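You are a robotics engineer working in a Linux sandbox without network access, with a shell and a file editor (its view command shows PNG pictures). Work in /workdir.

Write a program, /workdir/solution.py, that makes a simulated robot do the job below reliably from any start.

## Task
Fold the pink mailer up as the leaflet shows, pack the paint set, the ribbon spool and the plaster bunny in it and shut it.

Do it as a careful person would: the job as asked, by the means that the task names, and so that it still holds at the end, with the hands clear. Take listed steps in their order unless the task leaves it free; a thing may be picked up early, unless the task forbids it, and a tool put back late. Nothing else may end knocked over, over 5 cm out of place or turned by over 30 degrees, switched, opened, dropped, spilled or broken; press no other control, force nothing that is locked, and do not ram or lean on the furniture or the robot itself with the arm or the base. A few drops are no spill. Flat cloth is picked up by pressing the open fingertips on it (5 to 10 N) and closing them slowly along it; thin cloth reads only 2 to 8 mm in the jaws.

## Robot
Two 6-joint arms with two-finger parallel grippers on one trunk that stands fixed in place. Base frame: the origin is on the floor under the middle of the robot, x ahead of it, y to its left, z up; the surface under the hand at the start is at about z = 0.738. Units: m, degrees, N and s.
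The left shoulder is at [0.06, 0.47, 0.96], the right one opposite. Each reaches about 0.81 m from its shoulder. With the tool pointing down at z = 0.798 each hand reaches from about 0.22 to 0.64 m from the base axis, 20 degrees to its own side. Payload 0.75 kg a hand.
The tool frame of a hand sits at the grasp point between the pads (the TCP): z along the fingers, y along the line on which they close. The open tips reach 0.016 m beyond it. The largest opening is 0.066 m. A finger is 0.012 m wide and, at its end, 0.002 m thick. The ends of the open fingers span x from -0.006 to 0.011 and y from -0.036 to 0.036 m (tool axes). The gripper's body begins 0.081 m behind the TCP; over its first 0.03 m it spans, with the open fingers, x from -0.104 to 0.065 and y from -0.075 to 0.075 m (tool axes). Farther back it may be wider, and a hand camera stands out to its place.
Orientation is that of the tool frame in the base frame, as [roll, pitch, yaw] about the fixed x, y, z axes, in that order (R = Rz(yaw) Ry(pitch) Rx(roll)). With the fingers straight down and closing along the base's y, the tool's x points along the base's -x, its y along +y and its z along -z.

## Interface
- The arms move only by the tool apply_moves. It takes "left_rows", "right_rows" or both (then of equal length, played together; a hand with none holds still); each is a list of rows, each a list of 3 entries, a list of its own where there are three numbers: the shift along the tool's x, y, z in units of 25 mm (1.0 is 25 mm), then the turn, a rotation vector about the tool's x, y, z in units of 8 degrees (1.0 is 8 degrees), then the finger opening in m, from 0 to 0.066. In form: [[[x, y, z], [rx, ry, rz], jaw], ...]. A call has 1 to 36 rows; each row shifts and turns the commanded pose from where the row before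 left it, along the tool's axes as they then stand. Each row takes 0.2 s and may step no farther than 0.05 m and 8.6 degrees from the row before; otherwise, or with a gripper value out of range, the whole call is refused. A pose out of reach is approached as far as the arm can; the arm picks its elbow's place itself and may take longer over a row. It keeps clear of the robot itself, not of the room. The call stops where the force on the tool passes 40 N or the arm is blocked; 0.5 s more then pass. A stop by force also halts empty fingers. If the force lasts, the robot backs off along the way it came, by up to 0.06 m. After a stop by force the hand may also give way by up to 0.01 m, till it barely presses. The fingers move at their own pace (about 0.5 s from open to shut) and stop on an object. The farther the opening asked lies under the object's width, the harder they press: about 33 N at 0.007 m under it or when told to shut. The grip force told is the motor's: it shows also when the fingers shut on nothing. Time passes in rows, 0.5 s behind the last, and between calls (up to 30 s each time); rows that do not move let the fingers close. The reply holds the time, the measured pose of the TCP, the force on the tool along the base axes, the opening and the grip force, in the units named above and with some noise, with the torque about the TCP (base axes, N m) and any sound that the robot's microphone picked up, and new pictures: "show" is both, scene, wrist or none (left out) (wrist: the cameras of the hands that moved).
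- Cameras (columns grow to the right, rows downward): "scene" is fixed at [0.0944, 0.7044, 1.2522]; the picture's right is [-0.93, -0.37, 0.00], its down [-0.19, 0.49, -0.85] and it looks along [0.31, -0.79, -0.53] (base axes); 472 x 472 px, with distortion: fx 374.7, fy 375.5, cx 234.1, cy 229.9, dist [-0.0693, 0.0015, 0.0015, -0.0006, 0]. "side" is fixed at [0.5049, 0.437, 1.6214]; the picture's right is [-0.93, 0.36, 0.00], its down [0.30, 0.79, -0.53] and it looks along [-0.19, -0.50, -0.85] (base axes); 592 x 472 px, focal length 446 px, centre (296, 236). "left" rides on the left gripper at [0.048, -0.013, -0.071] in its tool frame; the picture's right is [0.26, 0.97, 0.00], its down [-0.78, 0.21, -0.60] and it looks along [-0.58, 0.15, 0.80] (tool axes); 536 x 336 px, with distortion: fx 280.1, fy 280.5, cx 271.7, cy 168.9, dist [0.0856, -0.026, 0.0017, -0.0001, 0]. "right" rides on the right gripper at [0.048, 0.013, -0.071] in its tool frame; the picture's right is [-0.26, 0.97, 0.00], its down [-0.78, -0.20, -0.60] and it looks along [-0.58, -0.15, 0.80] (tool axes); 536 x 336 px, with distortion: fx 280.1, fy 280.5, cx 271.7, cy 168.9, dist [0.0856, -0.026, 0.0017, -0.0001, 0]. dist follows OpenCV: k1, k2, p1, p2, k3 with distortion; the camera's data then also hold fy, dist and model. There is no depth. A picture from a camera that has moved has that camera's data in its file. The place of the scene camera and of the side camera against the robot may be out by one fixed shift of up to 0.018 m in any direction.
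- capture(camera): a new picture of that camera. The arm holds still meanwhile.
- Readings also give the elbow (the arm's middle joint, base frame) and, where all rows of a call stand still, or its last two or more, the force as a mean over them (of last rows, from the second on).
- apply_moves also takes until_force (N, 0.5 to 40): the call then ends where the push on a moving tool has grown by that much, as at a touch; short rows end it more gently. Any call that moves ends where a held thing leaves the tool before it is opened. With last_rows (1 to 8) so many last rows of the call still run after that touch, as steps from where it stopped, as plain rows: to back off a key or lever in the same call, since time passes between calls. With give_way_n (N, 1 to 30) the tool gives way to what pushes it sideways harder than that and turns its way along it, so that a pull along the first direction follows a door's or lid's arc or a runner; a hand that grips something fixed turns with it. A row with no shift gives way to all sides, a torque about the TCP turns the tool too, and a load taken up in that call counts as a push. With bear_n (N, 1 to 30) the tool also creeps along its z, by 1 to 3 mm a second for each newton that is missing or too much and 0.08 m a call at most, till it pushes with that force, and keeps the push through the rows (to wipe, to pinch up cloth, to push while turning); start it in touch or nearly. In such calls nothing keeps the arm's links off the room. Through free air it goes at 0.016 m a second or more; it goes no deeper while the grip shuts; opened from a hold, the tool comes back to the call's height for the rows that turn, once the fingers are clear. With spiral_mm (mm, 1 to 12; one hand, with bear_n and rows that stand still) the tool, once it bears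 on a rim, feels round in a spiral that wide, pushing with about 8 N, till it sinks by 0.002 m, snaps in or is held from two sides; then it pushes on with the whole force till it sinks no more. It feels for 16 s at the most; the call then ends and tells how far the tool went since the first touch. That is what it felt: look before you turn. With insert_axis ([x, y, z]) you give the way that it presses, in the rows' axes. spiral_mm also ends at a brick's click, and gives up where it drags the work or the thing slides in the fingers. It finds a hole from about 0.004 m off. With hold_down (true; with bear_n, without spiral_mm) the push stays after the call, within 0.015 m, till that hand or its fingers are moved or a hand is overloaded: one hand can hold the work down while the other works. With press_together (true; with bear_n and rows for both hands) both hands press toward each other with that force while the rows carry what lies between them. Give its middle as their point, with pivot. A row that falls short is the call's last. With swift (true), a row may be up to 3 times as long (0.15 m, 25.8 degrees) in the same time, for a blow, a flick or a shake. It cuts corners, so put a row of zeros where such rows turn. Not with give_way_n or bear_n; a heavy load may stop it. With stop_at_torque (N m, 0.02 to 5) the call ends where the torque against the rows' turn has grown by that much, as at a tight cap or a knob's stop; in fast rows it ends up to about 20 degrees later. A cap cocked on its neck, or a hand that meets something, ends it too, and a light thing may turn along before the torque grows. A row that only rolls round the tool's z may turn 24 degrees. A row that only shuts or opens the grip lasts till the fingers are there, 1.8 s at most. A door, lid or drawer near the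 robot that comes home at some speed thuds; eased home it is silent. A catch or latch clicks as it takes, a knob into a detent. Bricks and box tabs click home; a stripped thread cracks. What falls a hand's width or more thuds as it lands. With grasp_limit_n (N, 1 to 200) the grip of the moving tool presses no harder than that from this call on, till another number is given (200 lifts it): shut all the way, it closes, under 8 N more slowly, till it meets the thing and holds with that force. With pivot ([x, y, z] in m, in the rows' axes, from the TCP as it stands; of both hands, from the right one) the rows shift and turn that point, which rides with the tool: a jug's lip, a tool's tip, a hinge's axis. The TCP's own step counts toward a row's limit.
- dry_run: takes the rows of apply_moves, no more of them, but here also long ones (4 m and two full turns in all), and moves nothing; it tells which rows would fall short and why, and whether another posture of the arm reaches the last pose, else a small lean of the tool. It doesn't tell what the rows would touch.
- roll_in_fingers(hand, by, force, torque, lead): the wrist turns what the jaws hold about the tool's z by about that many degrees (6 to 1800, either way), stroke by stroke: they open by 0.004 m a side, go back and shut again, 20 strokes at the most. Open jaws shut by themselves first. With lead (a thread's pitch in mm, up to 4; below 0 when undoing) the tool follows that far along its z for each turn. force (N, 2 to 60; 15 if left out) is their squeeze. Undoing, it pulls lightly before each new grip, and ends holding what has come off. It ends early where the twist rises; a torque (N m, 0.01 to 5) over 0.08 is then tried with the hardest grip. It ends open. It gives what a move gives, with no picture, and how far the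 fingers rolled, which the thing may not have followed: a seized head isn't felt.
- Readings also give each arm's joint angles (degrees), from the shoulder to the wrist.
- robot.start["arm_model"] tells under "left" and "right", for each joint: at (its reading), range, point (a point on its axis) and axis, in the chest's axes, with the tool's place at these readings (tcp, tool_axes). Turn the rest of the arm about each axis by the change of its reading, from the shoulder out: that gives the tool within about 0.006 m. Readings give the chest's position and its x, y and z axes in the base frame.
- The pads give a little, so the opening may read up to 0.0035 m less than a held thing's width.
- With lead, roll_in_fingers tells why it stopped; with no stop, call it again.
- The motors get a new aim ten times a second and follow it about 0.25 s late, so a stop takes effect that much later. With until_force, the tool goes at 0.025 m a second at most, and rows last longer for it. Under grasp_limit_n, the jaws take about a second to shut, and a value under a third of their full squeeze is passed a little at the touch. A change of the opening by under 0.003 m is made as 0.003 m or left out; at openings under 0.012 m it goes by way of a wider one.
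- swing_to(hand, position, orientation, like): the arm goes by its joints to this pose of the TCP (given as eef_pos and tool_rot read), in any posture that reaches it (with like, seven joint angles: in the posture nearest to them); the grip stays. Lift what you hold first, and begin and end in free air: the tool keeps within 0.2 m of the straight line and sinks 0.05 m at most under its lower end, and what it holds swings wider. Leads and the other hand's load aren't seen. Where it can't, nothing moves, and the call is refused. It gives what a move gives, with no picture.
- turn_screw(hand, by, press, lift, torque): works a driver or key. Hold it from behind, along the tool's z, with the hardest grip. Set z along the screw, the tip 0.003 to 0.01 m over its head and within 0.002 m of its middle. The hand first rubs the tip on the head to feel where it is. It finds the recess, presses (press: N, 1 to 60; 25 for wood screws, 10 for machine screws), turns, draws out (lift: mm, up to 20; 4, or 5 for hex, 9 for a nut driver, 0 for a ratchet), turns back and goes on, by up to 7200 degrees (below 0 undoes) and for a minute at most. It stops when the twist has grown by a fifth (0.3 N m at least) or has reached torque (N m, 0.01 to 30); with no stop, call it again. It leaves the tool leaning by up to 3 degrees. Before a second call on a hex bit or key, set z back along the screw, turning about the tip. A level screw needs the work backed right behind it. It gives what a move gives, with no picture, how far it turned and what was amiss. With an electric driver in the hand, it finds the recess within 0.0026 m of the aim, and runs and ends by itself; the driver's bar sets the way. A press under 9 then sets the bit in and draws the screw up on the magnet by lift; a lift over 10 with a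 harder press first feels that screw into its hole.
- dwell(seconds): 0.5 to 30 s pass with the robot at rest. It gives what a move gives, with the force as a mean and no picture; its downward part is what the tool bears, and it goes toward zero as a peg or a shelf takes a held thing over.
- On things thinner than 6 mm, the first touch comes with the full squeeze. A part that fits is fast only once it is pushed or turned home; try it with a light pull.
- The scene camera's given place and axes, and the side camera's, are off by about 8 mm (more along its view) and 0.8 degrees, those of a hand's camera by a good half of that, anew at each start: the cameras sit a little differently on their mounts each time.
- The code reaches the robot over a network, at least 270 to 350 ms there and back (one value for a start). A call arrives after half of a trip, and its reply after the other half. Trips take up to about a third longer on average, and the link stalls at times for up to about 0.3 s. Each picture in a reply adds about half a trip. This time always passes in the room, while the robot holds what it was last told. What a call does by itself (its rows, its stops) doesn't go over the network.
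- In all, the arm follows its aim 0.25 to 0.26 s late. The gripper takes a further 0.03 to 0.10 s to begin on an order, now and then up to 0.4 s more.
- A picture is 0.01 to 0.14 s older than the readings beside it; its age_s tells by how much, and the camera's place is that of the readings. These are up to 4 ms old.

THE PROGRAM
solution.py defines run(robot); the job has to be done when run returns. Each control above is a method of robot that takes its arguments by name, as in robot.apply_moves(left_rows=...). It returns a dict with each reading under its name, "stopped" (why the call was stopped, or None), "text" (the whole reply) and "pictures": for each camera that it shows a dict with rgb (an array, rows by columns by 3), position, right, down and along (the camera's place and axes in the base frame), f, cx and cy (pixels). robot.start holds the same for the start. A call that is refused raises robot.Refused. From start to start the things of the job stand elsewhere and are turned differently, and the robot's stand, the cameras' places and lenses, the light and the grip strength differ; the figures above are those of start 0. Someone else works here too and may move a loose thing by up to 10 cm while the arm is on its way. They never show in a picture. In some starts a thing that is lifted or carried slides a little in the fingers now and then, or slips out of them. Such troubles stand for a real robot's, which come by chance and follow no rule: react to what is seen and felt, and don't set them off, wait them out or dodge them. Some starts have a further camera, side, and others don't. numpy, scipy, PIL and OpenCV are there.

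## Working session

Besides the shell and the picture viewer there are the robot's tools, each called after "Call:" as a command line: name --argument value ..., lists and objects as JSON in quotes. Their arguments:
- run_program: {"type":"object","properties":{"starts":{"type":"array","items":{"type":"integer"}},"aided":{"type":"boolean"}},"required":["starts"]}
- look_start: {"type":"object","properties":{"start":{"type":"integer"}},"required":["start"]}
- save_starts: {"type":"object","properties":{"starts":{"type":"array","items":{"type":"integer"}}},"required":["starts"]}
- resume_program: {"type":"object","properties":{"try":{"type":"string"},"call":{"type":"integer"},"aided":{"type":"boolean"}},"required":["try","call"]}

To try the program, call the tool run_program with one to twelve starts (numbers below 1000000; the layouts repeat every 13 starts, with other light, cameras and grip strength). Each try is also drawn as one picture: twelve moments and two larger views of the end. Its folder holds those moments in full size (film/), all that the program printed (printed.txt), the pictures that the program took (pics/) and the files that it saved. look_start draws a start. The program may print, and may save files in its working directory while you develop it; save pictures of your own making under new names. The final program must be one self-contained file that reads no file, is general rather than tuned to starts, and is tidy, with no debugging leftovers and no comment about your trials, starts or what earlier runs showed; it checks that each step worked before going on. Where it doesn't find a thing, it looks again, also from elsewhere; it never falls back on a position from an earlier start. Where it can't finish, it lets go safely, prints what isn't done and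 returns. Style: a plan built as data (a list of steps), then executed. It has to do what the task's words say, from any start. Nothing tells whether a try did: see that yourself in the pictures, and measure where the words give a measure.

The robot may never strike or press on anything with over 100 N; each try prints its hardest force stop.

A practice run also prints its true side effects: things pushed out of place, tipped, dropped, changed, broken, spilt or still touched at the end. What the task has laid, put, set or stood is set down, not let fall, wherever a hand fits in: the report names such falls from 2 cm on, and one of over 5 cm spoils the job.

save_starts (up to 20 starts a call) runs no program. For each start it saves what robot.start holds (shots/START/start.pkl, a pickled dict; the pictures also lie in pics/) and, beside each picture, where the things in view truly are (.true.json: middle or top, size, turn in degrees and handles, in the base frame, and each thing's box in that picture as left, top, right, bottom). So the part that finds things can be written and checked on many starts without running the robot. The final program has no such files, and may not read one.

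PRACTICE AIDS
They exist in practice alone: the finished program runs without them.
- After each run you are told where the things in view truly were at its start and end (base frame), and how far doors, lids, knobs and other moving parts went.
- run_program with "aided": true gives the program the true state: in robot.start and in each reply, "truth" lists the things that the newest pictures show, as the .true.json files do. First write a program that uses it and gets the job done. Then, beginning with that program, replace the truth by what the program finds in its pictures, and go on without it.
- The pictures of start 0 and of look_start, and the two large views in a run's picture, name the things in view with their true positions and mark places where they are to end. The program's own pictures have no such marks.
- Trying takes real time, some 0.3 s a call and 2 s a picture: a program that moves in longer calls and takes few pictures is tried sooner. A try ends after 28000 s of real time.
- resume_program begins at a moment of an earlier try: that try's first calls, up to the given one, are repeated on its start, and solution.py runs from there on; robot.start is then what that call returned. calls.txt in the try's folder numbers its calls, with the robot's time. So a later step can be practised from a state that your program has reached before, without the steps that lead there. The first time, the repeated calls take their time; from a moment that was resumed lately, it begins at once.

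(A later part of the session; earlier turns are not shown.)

View /workdir/tmp/a.png

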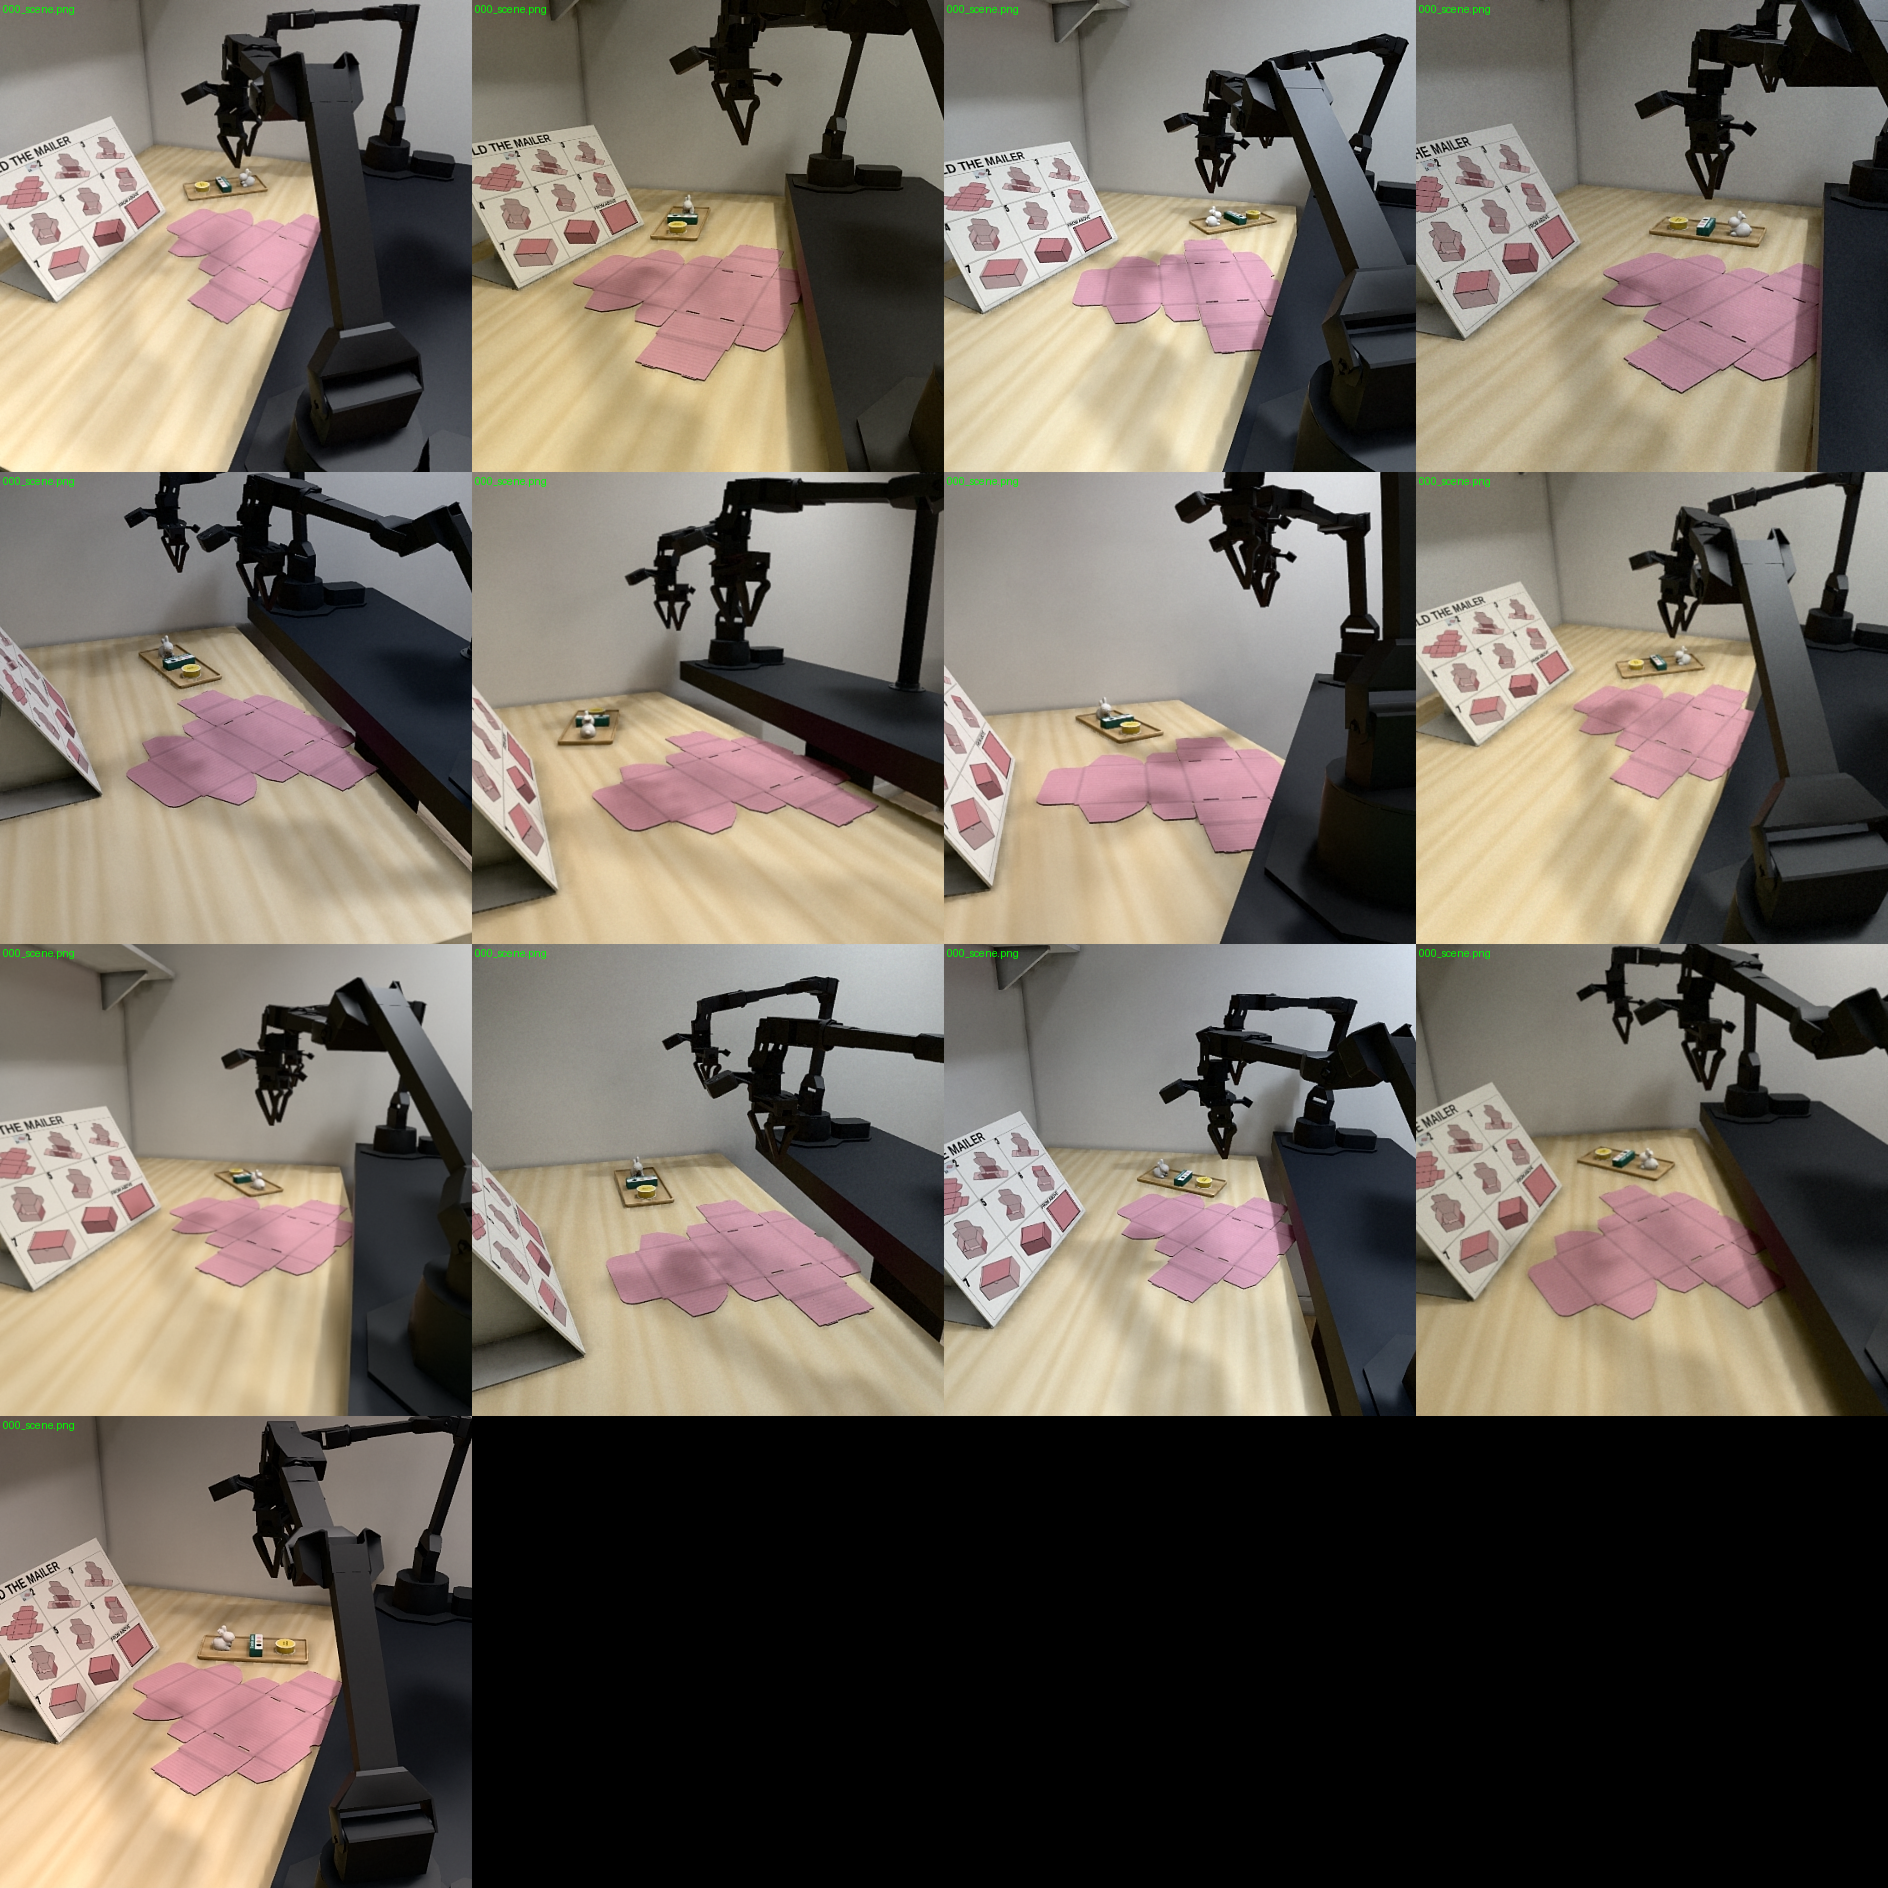

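View /workdir/tmp/b.png

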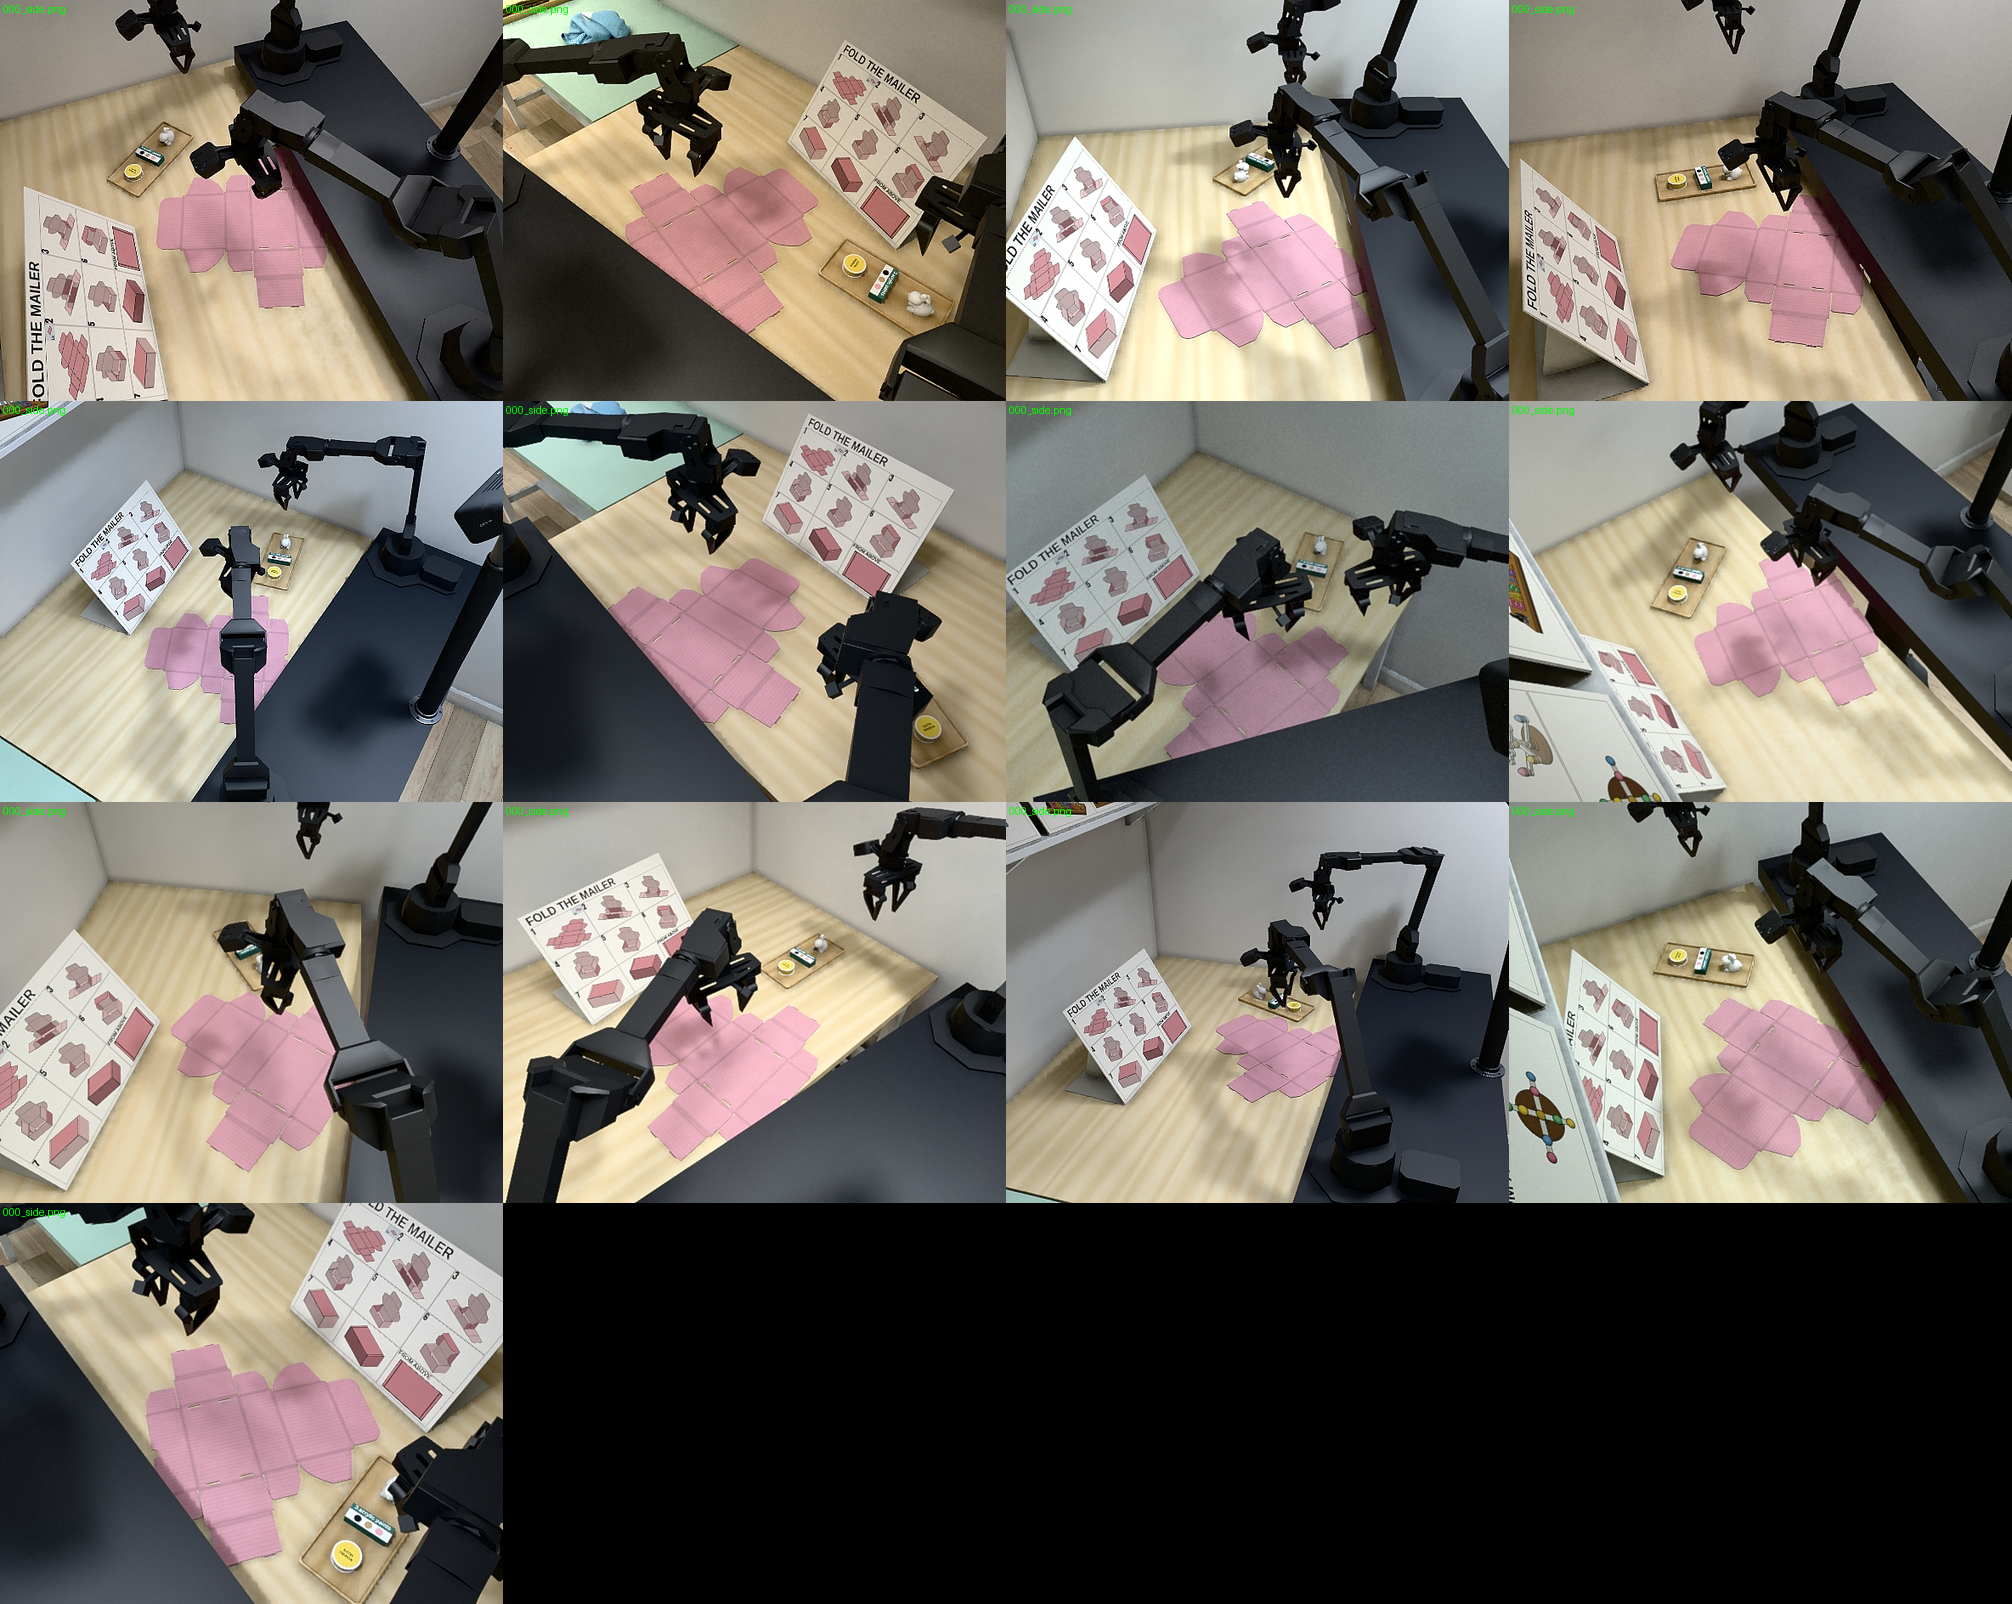

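```bash
cd /workdir; python3 -c "import mujoco;print(mujoco.__version__)"; python3 - <<'E'
import json,glob,pickle,numpy as np,collections
acc=collections.defaultdict(list)
for s in range(20):
    T={}
    for f in glob.glob(f'shots/{s}/pics/*.true.json'):
        for t in json.load(open(f))['things']: T[t['name']]=t
    m=T['pink mailer'];c=np.array(m['centre']);
    d=np.array(T['pink mailer lid']['centre'])-c; a=np.arctan2(d[1],d[0])
    R=np.array([[np.cos(a),-np.sin(a),0],[np.sin(a),np.cos(a),0],[0,0,1]])
    for n,t in T.items():
        if 'pivot' in t:
            acc[n].append(np.r_[R.T@(np.array(t['centre'])-c),R.T@(np.array(t['pivot'])-c),R.T@np.array(t['axis'])/1000,R.T@(np.array(t.get('handles',[c])[0])-c)])
        elif n not in acc: acc[n]=[]; print(t)
np.set_printoptions(precision=1,suppress=True,linewidth=200)
for n in sorted(acc):
    if acc[n]: print(f'{n:32s}',len(acc[n]),np.mean(acc[n],0)*1000)
from PIL import Image
im=Image.open('shots/12/pics/000_side.png').crop((330,0,592,280)).resize((1048,1120),Image.LANCZOS).rotate(30,Image.BICUBIC,expand=True);im.save('tmp/a.png')
E
```

```text
3.10.0
{'name': 'pink mailer', 'centre': [0.276, -0.006, 0.74], 'size': [0.186, 0.118, 0.003], 'yaw': -108.0, 'tilt': 0, 'foot_top_z': [0.738, 0.741], 'box': [238, 0, 328, 48]}
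{'name': 'paint set', 'centre': [0.538, -0.316, 0.754], 'size': [0.08, 0.03, 0.022], 'yaw': 131.0, 'tilt': 0, 'foot_top_z': [0.743, 0.765]}
{'name': 'pink mailer inside', 'top': [0.28, -0.007, 0.741], 'size': [0.142, 0.091], 'yaw': -108.0}
{'name': 'ribbon spool', 'centre': [0.593, -0.273, 0.753], 'size': [0.048, 0.048, 0.02], 'yaw': 128.0, 'tilt': 0, 'foot_top_z': [0.743, 0.763]}
{'name': 'plaster bunny', 'centre': [0.474, -0.365, 0.773], 'size': [0.058, 0.037, 0.059], 'yaw': -142.0, 'tilt': 0, 'foot_top_z': [0.743, 0.802]}
{'name': 'packing tray', 'centre': [0.534, -0.319, 0.744], 'size': [0.12, 0.26, 0.012], 'yaw': 128.0, 'tilt': 0, 'foot_top_z': [0.738, 0.75]}Traceback (most recent call last):
  File "<stdin>", line 8, in <module>
KeyError: 'pink mailer lid'
```

View /workdir/tmp/a.png

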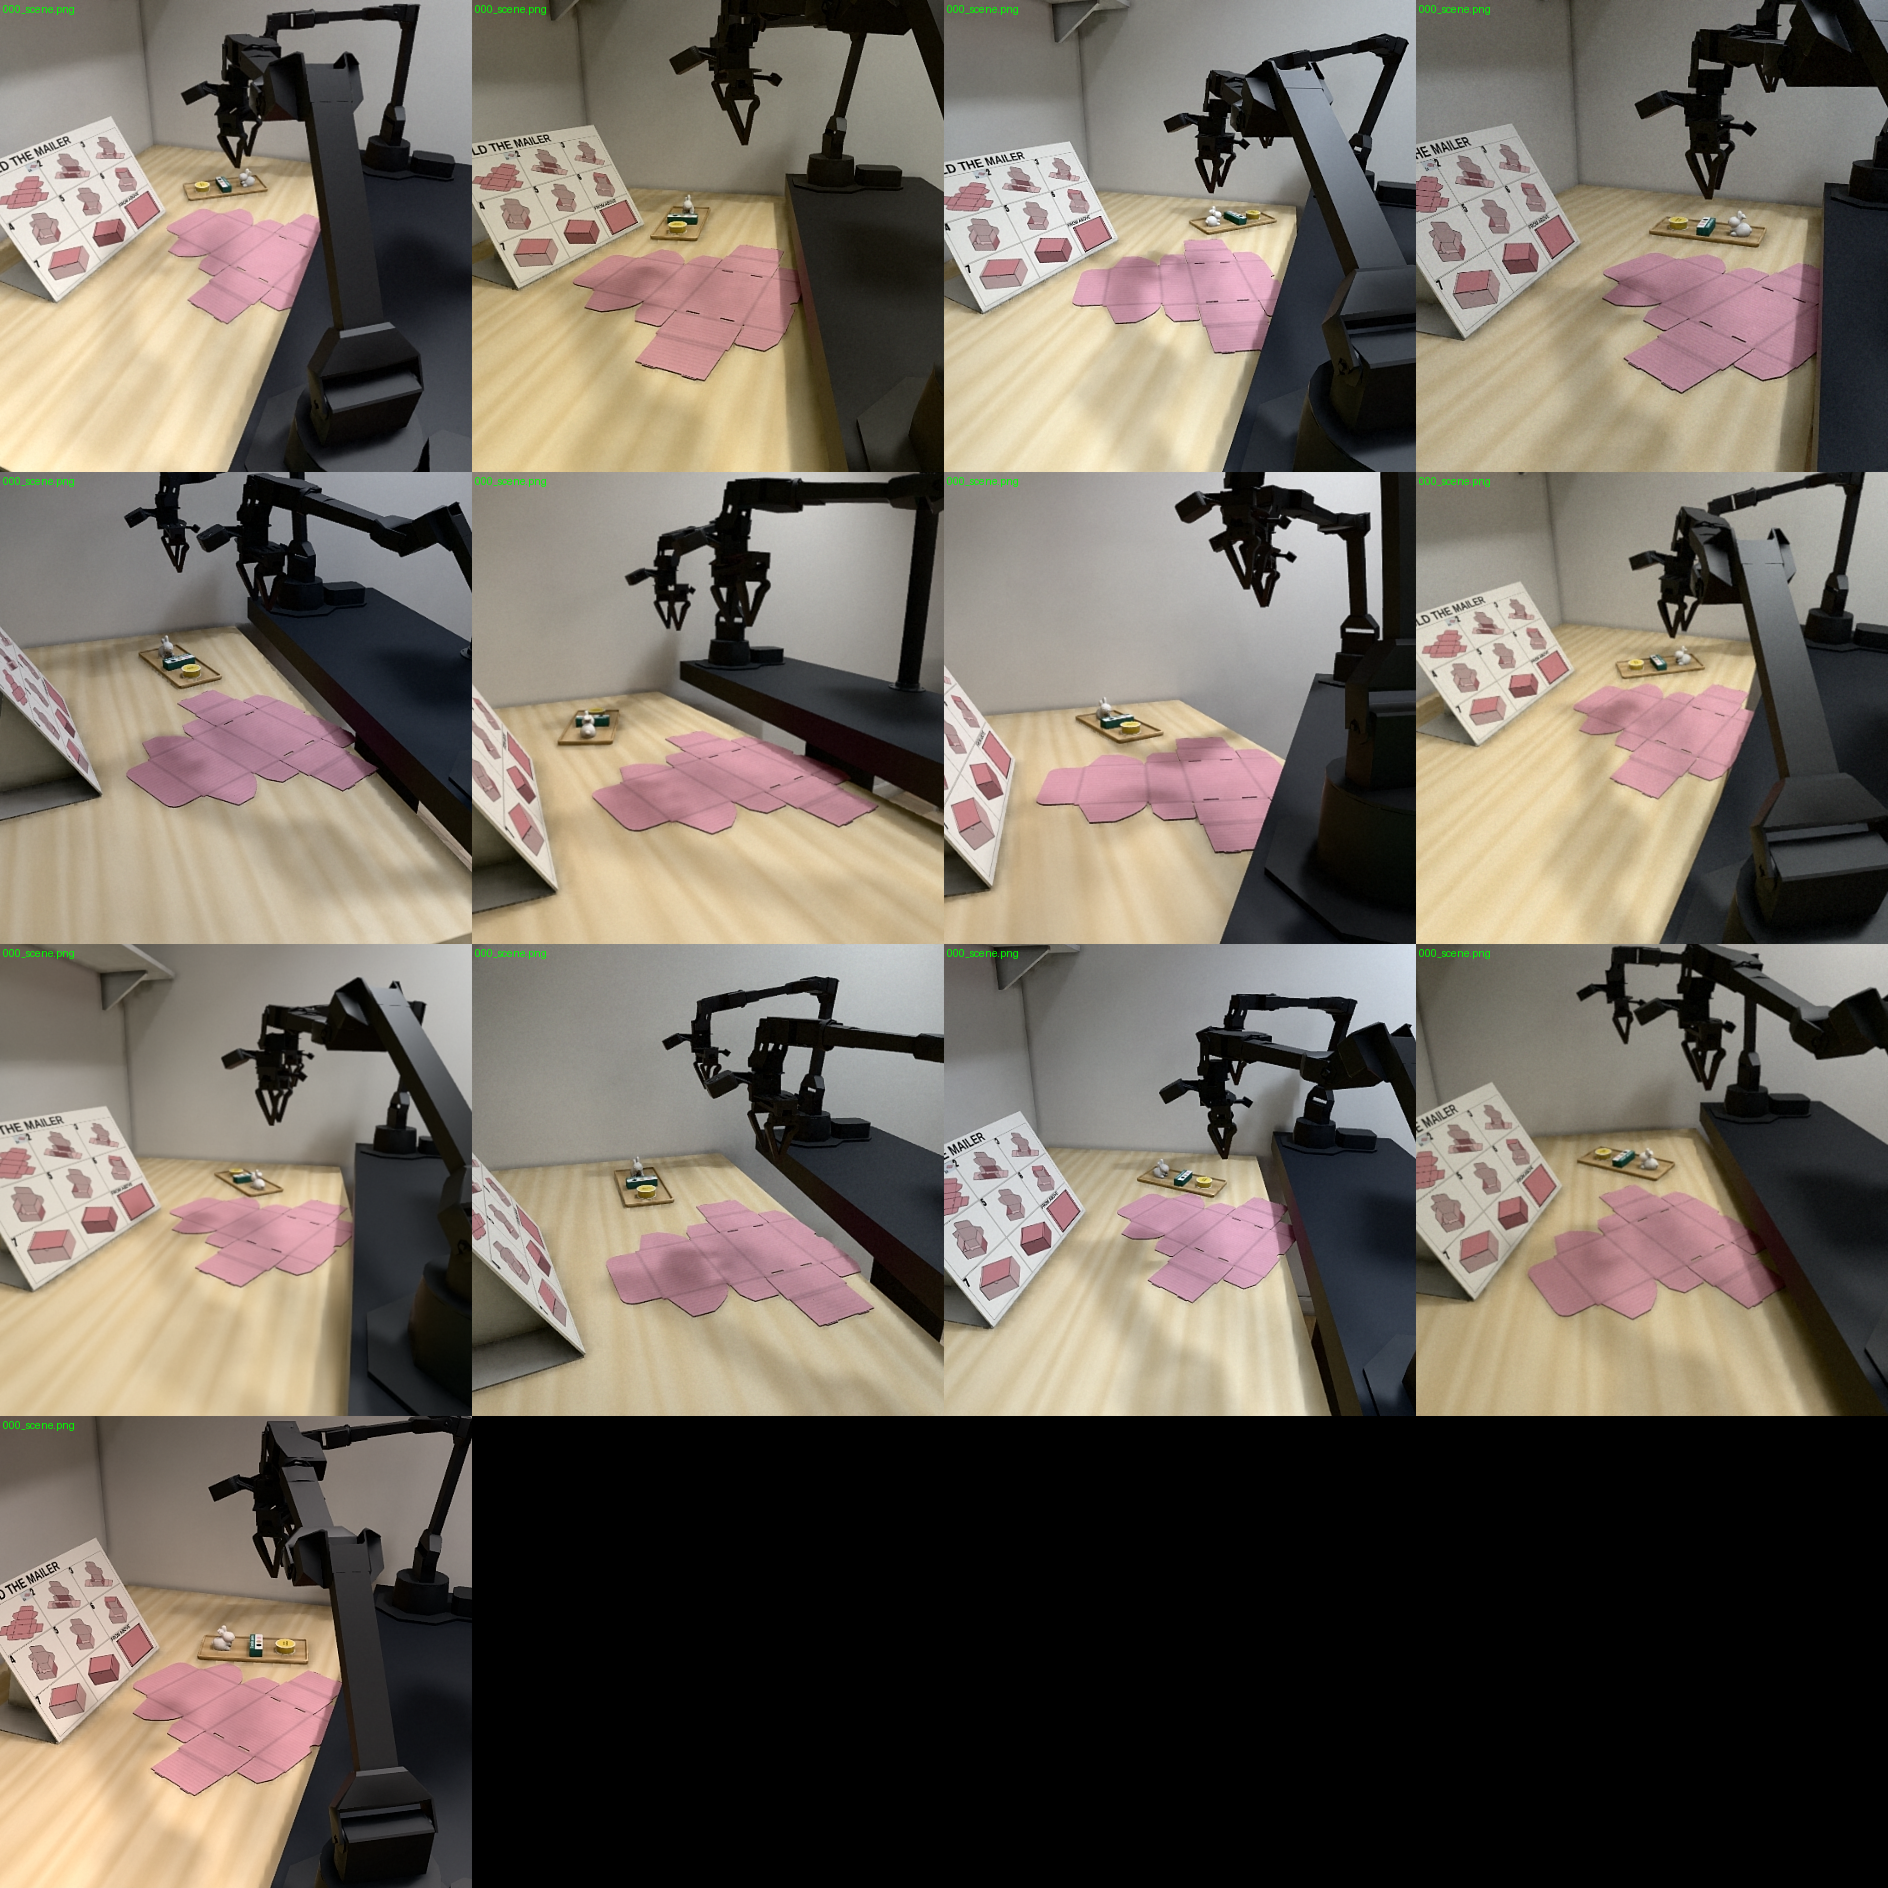

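```bash
cd /workdir; python3 - <<'E'
import json,glob,pickle,numpy as np,collections
acc=collections.defaultdict(list)
for s in range(20):
    T={}
    for f in glob.glob(f'shots/{s}/pics/*.true.json'):
        for t in json.load(open(f))['things']: T[t['name']]=t
    m=T['pink mailer'];c=np.array(m['centre']);
    a=np.radians(m['yaw']+90)
    R=np.array([[np.cos(a),-np.sin(a),0],[np.sin(a),np.cos(a),0],[0,0,1]])
    for n,t in T.items():
        if 'pivot' in t:
            acc[n].append(np.r_[R.T@(np.array(t['centre'])-c),R.T@(np.array(t['pivot'])-c),R.T@np.array(t['axis'])/1000,R.T@(np.array(t.get('handles',[c])[0])-c),np.array(t['shut_open'])/1000])
np.set_printoptions(precision=1,suppress=True,linewidth=200)
for n in sorted(acc):
    if acc[n]: print(f'{n:32s}',len(acc[n]),np.mean(acc[n],0)*1000)
from PIL import Image
im=Image.open('shots/12/pics/000_side.png').crop((330,0,592,280)).resize((786,840),Image.LANCZOS).rotate(30,Image.BICUBIC,expand=False);im.save('tmp/leaf.png')
E
```

```text
pink mailer back wall            20 [93.7 -0.2  0.  58.9 -0.1  0.  -0.  -1.   0.   0.   0.   0.  90.   0. ]
pink mailer front wall           20 [-93.3   0.1   0.  -59.1   0.    0.    0.    1.    0.    0.    0.    0.   90.    0. ]
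pink mailer left back ear        18 [ 92.1 116.1   0.   94.4  89.9   0.    1.   -0.    0.   88.4 136.6   0.   90.    0. ]
pink mailer left front ear       15 [-92.1 116.4   0.  -94.1  90.    0.    1.   -0.    0.  -88.  136.9   0.   90.    0. ]
pink mailer left inner wall      5 [  0.8 202.8   0.    0.6 168.9   0.    1.   -0.    0.    1.2 229.1   0.   90.    0. ]
pink mailer left lid wing        6 [186.  107.4   0.  183.9  81.6   0.    1.   -0.    0.  197.5 133.7   0.   90.    0. ]
pink mailer left outer wall      20 [ -0.  128.    0.    0.1  93.4   0.    1.   -0.    0.    0.    0.    0.   90.    0. ]
pink mailer left wall top        13 [  0.2 166.    0.    0.5 162.2   0.    1.   -0.    0.    0.    0.    0.   90.    0. ]
pink mailer lid                  13 [185.5  -0.6   0.  128.1  -0.4   0.   -0.   -1.    0.    0.    0.    0.   90.    0. ]
pink mailer right back ear       20 [  92.  -116.3    0.    94.2  -89.9    0.    -1.     0.     0.    88.2 -137.1    0.    90.     0. ]
pink mailer right front ear      14 [ -92.3 -116.3    0.   -94.2  -89.9    0.    -1.     0.     0.   -88.2 -136.9    0.    90.     0. ]
pink mailer right inner wall     8 [  -0.  -203.3    0.     0.  -169.1    0.    -1.     0.     0.    -0.2 -229.3    0.    90.     0. ]
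pink mailer right lid wing       5 [ 185.9 -107.4    0.   184.   -81.4    0.    -1.    -0.     0.   197.6 -133.4    0.    90.     0. ]
pink mailer right outer wall     19 [  -0.2 -128.1    0.    -0.1  -93.3    0.    -1.     0.     0.     0.     0.     0.    90.     0. ]
pink mailer right wall top       12 [   0.  -165.9    0.     0.1 -162.5    0.    -1.     0.     0.     0.     0.     0.    90.     0. ]
pink mailer tuck flap            1 [273.7   0.    0.  242.4  -0.3   0.    0.   -1.    0.  297.   -0.2   0.   90.    0. ]
```

View /workdir/tmp/leaf.png

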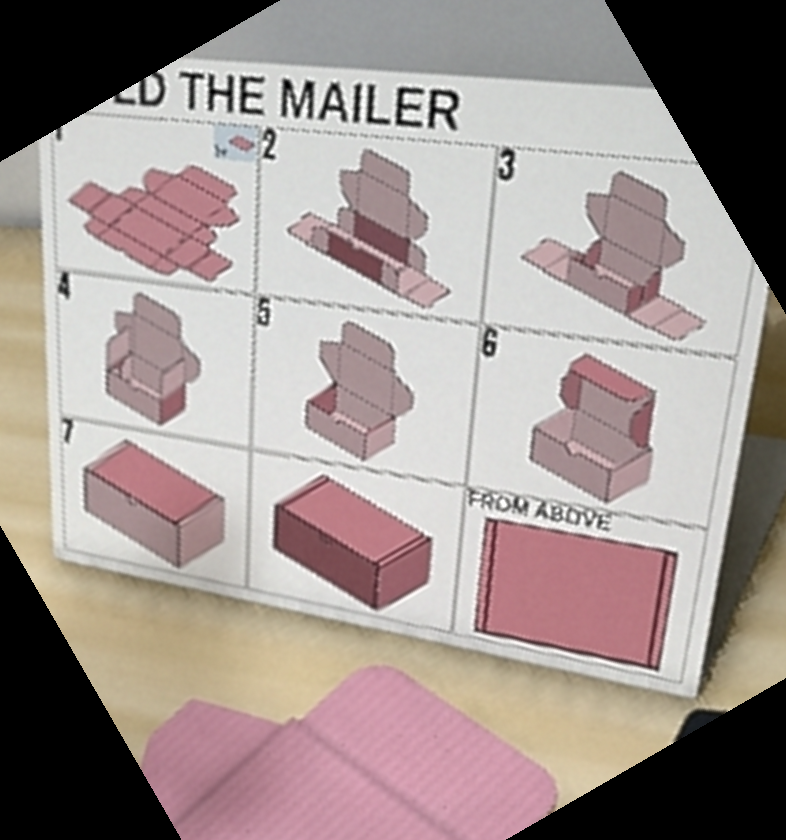

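```bash
cd /workdir; mkdir -p dev; cat > dev/lib0.py <<'E'
import numpy as np, pickle, cv2
from scipy.spatial.transform import Rotation as Rot
np.set_printoptions(precision=4,suppress=True,linewidth=200)
HANDS=('left','right')
def rv(v): return Rot.from_rotvec(v).as_matrix()
def logR(R): return Rot.from_matrix(R).as_rotvec()
def unit(v): v=np.asarray(v,float); return v/np.linalg.norm(v)
def frame(z,x):
    z=unit(z); x=np.asarray(x,float); x=unit(x-z*(x@z)); return np.column_stack([x,np.cross(z,x),z])
class Rig:
    def __init__(s,robot):
        s.r=robot; s.last=robot.start; s.log=[]
        s.cmd={h:s.pose(h) for h in HANDS}; s.jaw={h:0.066 for h in HANDS}
        s.rec('start',robot.start)
    def pose(s,h):
        return np.array(s.last[h+'_eef_pos']),Rot.from_euler('xyz',s.last[h+'_tool_rot'],degrees=True).as_matrix()
    def rec(s,tag,rep):
        s.log.append((tag,{h:(s.cmd[h][0].copy(),s.cmd[h][1].copy()) for h in HANDS},dict(rep)))
    def save(s): pickle.dump(s.log,open('log.pkl','wb'))
    def go(s,tag='',step=0.03,turn=8,jaw=None,still=0,**kw):
        tg={h:kw.pop(h) for h in HANDS if h in kw}
        n=1
        for h,(p,R) in tg.items():
            n=max(n,int(np.ceil(np.linalg.norm(p-s.cmd[h][0])/step)),int(np.ceil(np.degrees(np.linalg.norm(logR(s.cmd[h][1].T@R)))/turn)))
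        for h,(p,R) in tg.items():
            if jaw is not None: s.jaw[h]=jaw
            p0,R0=s.cmd[h]; w=logR(R0.T@R)/n; d=(np.array(p)-p0)/n
            kw[h+'_rows']=[[((R0@rv(w*i)).T@d/0.025).tolist(),(np.degrees(w)/8).tolist(),s.jaw[h]] for i in range(n)]+[[[0,0,0],[0,0,0],s.jaw[h]]]*still
            s.cmd[h]=(np.array(p,float),R)
        rep=s.r.apply_moves(**kw); s.last=rep; s.rec(tag,rep)
        for h in tg:
            p,R=s.pose(h)
            print(tag,h,'t',rep['t'],'p',p,'err',((p-s.cmd[h][0])*1000).round(1),np.degrees(logR(R@s.cmd[h][1].T)).round(1),'F',rep[h+'_contact_force'],rep[h+'_finger_gap'],rep['stopped'])
        return rep
    def cap(s,c):
        rep=s.r.capture(camera=c); s.rec('cap',rep); return rep
E
cat dev/lib0.py - > solution.py <<'E'
def run(robot):
    g=Rig(robot)
    try:
        D=frame([0,0,-1],[-1,0,0])
        rep=g.go('a',left=([0.3,0.3,1.0],D),right=([0.3,-0.3,1.0],D))
        print(rep['text']); print(rep.keys())
        for i in range(3): g.go('still',left=g.cmd['left'],right=g.cmd['right'])
        rep=g.cap('side'); print(rep['text']); print(rep.keys())
        # top-down views
        T=frame([-0.5,0,-0.85],[-1,0,0])
        g.go('b',left=([0.28,0.03,1.0],T)); g.cap('left')
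        g.go('b',left=([0.30,0.05,0.9],T)); g.cap('left')
        g.go('b',left=([0.42,-0.03,0.88],T)); g.cap('left')
        g.go('b',left=([0.30,0.25,0.98],frame([0,0,-1],[0,1,0])),right=([0.3,-0.25,0.98],frame([0,0,-1],[0,-1,0]))); g.cap('left'); g.cap('right')
        g.go('c',left=([0.35,0.16,0.98],frame([0,-0.8,-0.6],[0,1,0])),right=([0.35,-0.05,0.93],frame([0,0,-1],[0,-1,0]))); g.cap('left')
        g.go('c',right=([0.35,-0.05,0.93],frame([0,0,-1],[0,-1,0])),jaw=0,still=3); g.cap('left')
        g.go('c',right=([0.35,-0.02,0.93],D)); g.cap('left')
        g.go('c',right=([0.35,-0.02,0.93],frame([0,0,-1],[0,1,0]))); g.cap('left')
        g.go('c',right=([0.35,-0.02,0.93],frame([0,0,-1],[0,1,0])),jaw=0.066,still=3); g.cap('left')
        g.go('d',right=([0.3,-0.3,1.0],D))
        g.go('d',left=([0.28,0.0,0.79],D),jaw=0)
        for i in range(14):
            rep=g.go('dn',left=(g.cmd['left'][0]-[0,0,0.004],D),still=2)
        print(rep['text'])
        g.cap('left')
        g.go('d',left=([0.28,0.0,0.79],D))
        rep=g.go('uf',left=([0.28,0.0,0.73],D),step=0.004,until_force=5)
        print(rep['text'])
        rep=g.go('still',left=g.cmd['left'])
        rep=g.go('up',left=(g.cmd['left'][0]+[0,0,0.05],D))
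        print(robot.dry_run(left_rows=[[[-20,0,0],[0,0,0],0]]))
    finally: g.save()
E
```

```text
(no output)
```

Call:
run_program --starts '[0]' --aided true

```text
start 0: the program ran to its end; ended at 69 s after 46 calls; force stops 0; side effects: none; picture: runs/002_start0/film.png
truly, at the start (base frame, m): pink mailer middle [0.276, -0.006, 0.74], turned -108.0 degrees; paint set middle [0.538, -0.316, 0.754], turned 131.0 degrees; pink mailer inside top [0.28, -0.007, 0.741], turned -108.0 degrees; ribbon spool middle [0.593, -0.273, 0.753], turned 128.0 degrees; plaster bunny middle [0.474, -0.365, 0.773], turned -142.0 degrees; pink mailer left back ear middle [0.399, 0.077, 0.74], turned to 0.0 degrees (shut 90.0, open 0.0); pink mailer back wall middle [0.365, -0.035, 0.74], turned to -0.0 degrees (shut 90.0, open 0.0); pink mailer left outer wall middle [0.315, 0.116, 0.74], turned to -0.0 degrees (shut 90.0, open 0.0); pink mailer left wall top middle [0.326, 0.152, 0.74], turned to 0.0 degrees (shut 90.0, open 0.0); pink mailer left lid wing middle [0.486, 0.04, 0.74], turned to 0.0 degrees (shut 90.0, open 0.0); pink mailer lid middle [0.453, -0.063, 0.74], turned to -0.0 degrees (shut 90.0, open 0.0); pink mailer left inner wall middle [0.338, 0.187, 0.74], turned to 0.0 degrees (shut 90.0, open 0.0); pink mailer left front ear middle [0.224, 0.133, 0.74], turned to -0.0 degrees (shut 90.0, open 0.0); pink mailer front wall middle [0.187, 0.022, 0.74], turned to 0.0 degrees (shut 90.0, open 0.0); packing tray middle [0.534, -0.319, 0.744], turned 128.0 degrees; pink mailer right back ear middle [0.329, -0.145, 0.74], turned to 0.0 degrees (shut 90.0, open 0.0)
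truly, at the end (base frame, m): pink mailer middle [0.276, -0.006, 0.74], turned -108.0 degrees; paint set middle [0.538, -0.316, 0.754], turned 131.0 degrees; pink mailer inside top [0.28, -0.007, 0.741], turned -108.0 degrees; ribbon spool middle [0.593, -0.273, 0.753], turned 128.0 degrees; plaster bunny middle [0.474, -0.365, 0.773], turned -142.0 degrees; pink mailer front wall middle [0.187, 0.022, 0.74], turned to 0.0 degrees (shut 90.0, open 0.0); pink mailer left front ear middle [0.224, 0.133, 0.74], turned to -0.0 degrees (shut 90.0, open 0.0); pink mailer left outer wall middle [0.315, 0.116, 0.74], turned to -0.0 degrees (shut 90.0, open 0.0); pink mailer right front ear middle [0.153, -0.089, 0.74], turned to -0.0 degrees (shut 90.0, open 0.0); pink mailer left wall top middle [0.326, 0.152, 0.74], turned to 0.0 degrees (shut 90.0, open 0.0); pink mailer right outer wall middle [0.237, -0.128, 0.74], turned to -0.0 degrees (shut 90.0, open 0.0); pink mailer back wall middle [0.365, -0.035, 0.74], turned to -0.0 degrees (shut 90.0, open 0.0); pink mailer left inner wall middle [0.338, 0.187, 0.74], turned to 0.0 degrees (shut 90.0, open 0.0); pink mailer left back ear middle [0.399, 0.077, 0.74], turned to 0.0 degrees (shut 90.0, open 0.0); pink mailer right wall top middle [0.226, -0.164, 0.74], turned to 0.0 degrees (shut 90.0, open 0.0); pink mailer right back ear middle [0.329, -0.145, 0.74], turned to 0.0 degrees (shut 90.0, open 0.0)
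truly, parts that move: pink mailer left back ear turns from 90 (shut) to 0 (open) degrees: 0 at the start, 0 to 0 on the way, 0 at the end; pink mailer back wall turns from 90 (shut) to 0 (open) degrees: -0 at the start, -0 to -0 on the way, -0 at the end; pink mailer left outer wall turns from 90 (shut) to 0 (open) degrees: -0 at the start, -0 to -0 on the way, -0 at the end; pink mailer left wall top turns from 90 (shut) to 0 (open) degrees: 0 at the start, 0 to 0 on the way, 0 at the end; pink mailer left lid wing turns from 90 (shut) to 0 (open) degrees: 0 at the start, 0 to 0 on the way, 0 at the end; pink mailer lid turns from 90 (shut) to 0 (open) degrees: -0 at the start, -0 to -0 on the way, -0 at the end; pink mailer left inner wall turns from 90 (shut) to 0 (open) degrees: 0 at the start, 0 to 0 on the way, 0 at the end; pink mailer left front ear turns from 90 (shut) to 0 (open) degrees: -0 at the start, -0 to -0 on the way, -0 at the end
593, -0.273, 0.753], 'size': [0.048, 0.048, 0.02], 'yaw': 128.0, 'tilt': 0, 'foot_top_z': [0.743, 0.763]}, {'name': 'plaster bunny', 'centre': [0.474, -0.365, 0.773], 'size': [0.058, 0.037, 0.059], 'yaw': -142.0, 'tilt': 0, 'foot_top_z': [0.743, 0.802]}, {'name': 'pink mailer front wall', 'centre': [0.187, 0.022, 0.74], 'moves': 'turns', 'axis': [0.3, 0.95, 0.0], 'pivot': [0.22, 0.012, 0.74], 'now': 0.0, 'shut_open': [90.0, 0.0]}, {'name': 'pink mailer left front ear', 'centre': [0.224, 0.133, 0.74], 'handles': [[0.234, 0.151, 0.74]], 'moves': 'turns', 'axis': [0.95, -0.3, 0.0], 'pivot': [0.214, 0.108, 0.74], 'now': -0.0, 'shut_open': [90.0, 0.0]}, {'name': 'pink mailer left outer wall', 'centre': [0.315, 0.116, 0.74], 'moves': 'turns', 'axis': [0.95, -0.3, 0.0], 'pivot': [0.304, 0.083, 0.74], 'now': -0.0, 'shut_open': [90.0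, 0.0]}, {'name': 'pink mailer right front ear', 'centre': [0.153, -0.089, 0.74], 'handles': [[0.15, -0.11, 0.74]], 'moves': 'turns', 'axis': [-0.95, 0.3, 0.0], 'pivot': [0.159, -0.063, 0.74], 'now': -0.0, 'shut_open': [90.0, 0.0]}, {'name': 'pink mailer left wall top', 'centre': [0.326, 0.152, 0.74], 'moves': 'turns', 'axis': [0.95, -0.3, 0.0], 'pivot': [0.325, 0.148, 0.74], 'now': 0.0, 'shut_open': [90.0, 0.0]}, {'name': 'pink mailer right outer wall', 'centre': [0.237, -0.128, 0.74], 'moves': 'turns', 'axis': [-0.95, 0.3, 0.0], 'pivot': [0.248, -0.095, 0.74], 'now': -0.0, 'shut_open': [90.0, 0.0]}, {'name': 'pink mailer back wall', 'centre': [0.365, -0.035, 0.74], 'moves': 'turns', 'axis': [-0.3, -0.95, 0.0], 'pivot': [0.332, -0.024, 0.74], 'now': -0.0, 'shut_open': [90.0, 0.0]}, {'name': 'pink mailer left inner wall', 'centre': [0.338, 0.187, 0.74], 'handles': [[0.346, 0.212, 0.74]], 'moves': 'turns', 'axis': [0.95, -0.3, 0.0], 'pivot': [0.327, 0.155, 0.74], 'now': 0.0, 'shut_open': [90.0, 0.0]}, {'name': 'pink mailer left back ear', 'centre': [0.399, 0.077, 0.74], 'handles': [[0.402, 0.097, 0.74]], 'moves': 'turns', 'axis': [0.95, -0.3, 0.0], 'pivot': [0.393, 0.051, 0.74], 'now': 0.0, 'shut_open': [90.0, 0.0]}, {'name': 'pink mailer right wall top', 'centre': [0.226, -0.164, 0.74], 'moves': 'turns', 'axis': [-0.95, 0.3, 0.0], 'pivot': [0.227, -0.161, 0.74], 'now': 0.0, 'shut_open': [90.0, 0.0]}, {'name': 'pink mailer right back ear', 'centre': [0.329, -0.145, 0.74], 'handles': [[0.319, -0.163, 0.74]], 'moves': 'turns', 'axis': [-0.95, 0.3, 0.0], 'pivot': [0.339, -0.12, 0.74], 'now': 0.0, 'shut_open': [90.0, 0.0]}], 'pictures': {}}
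```

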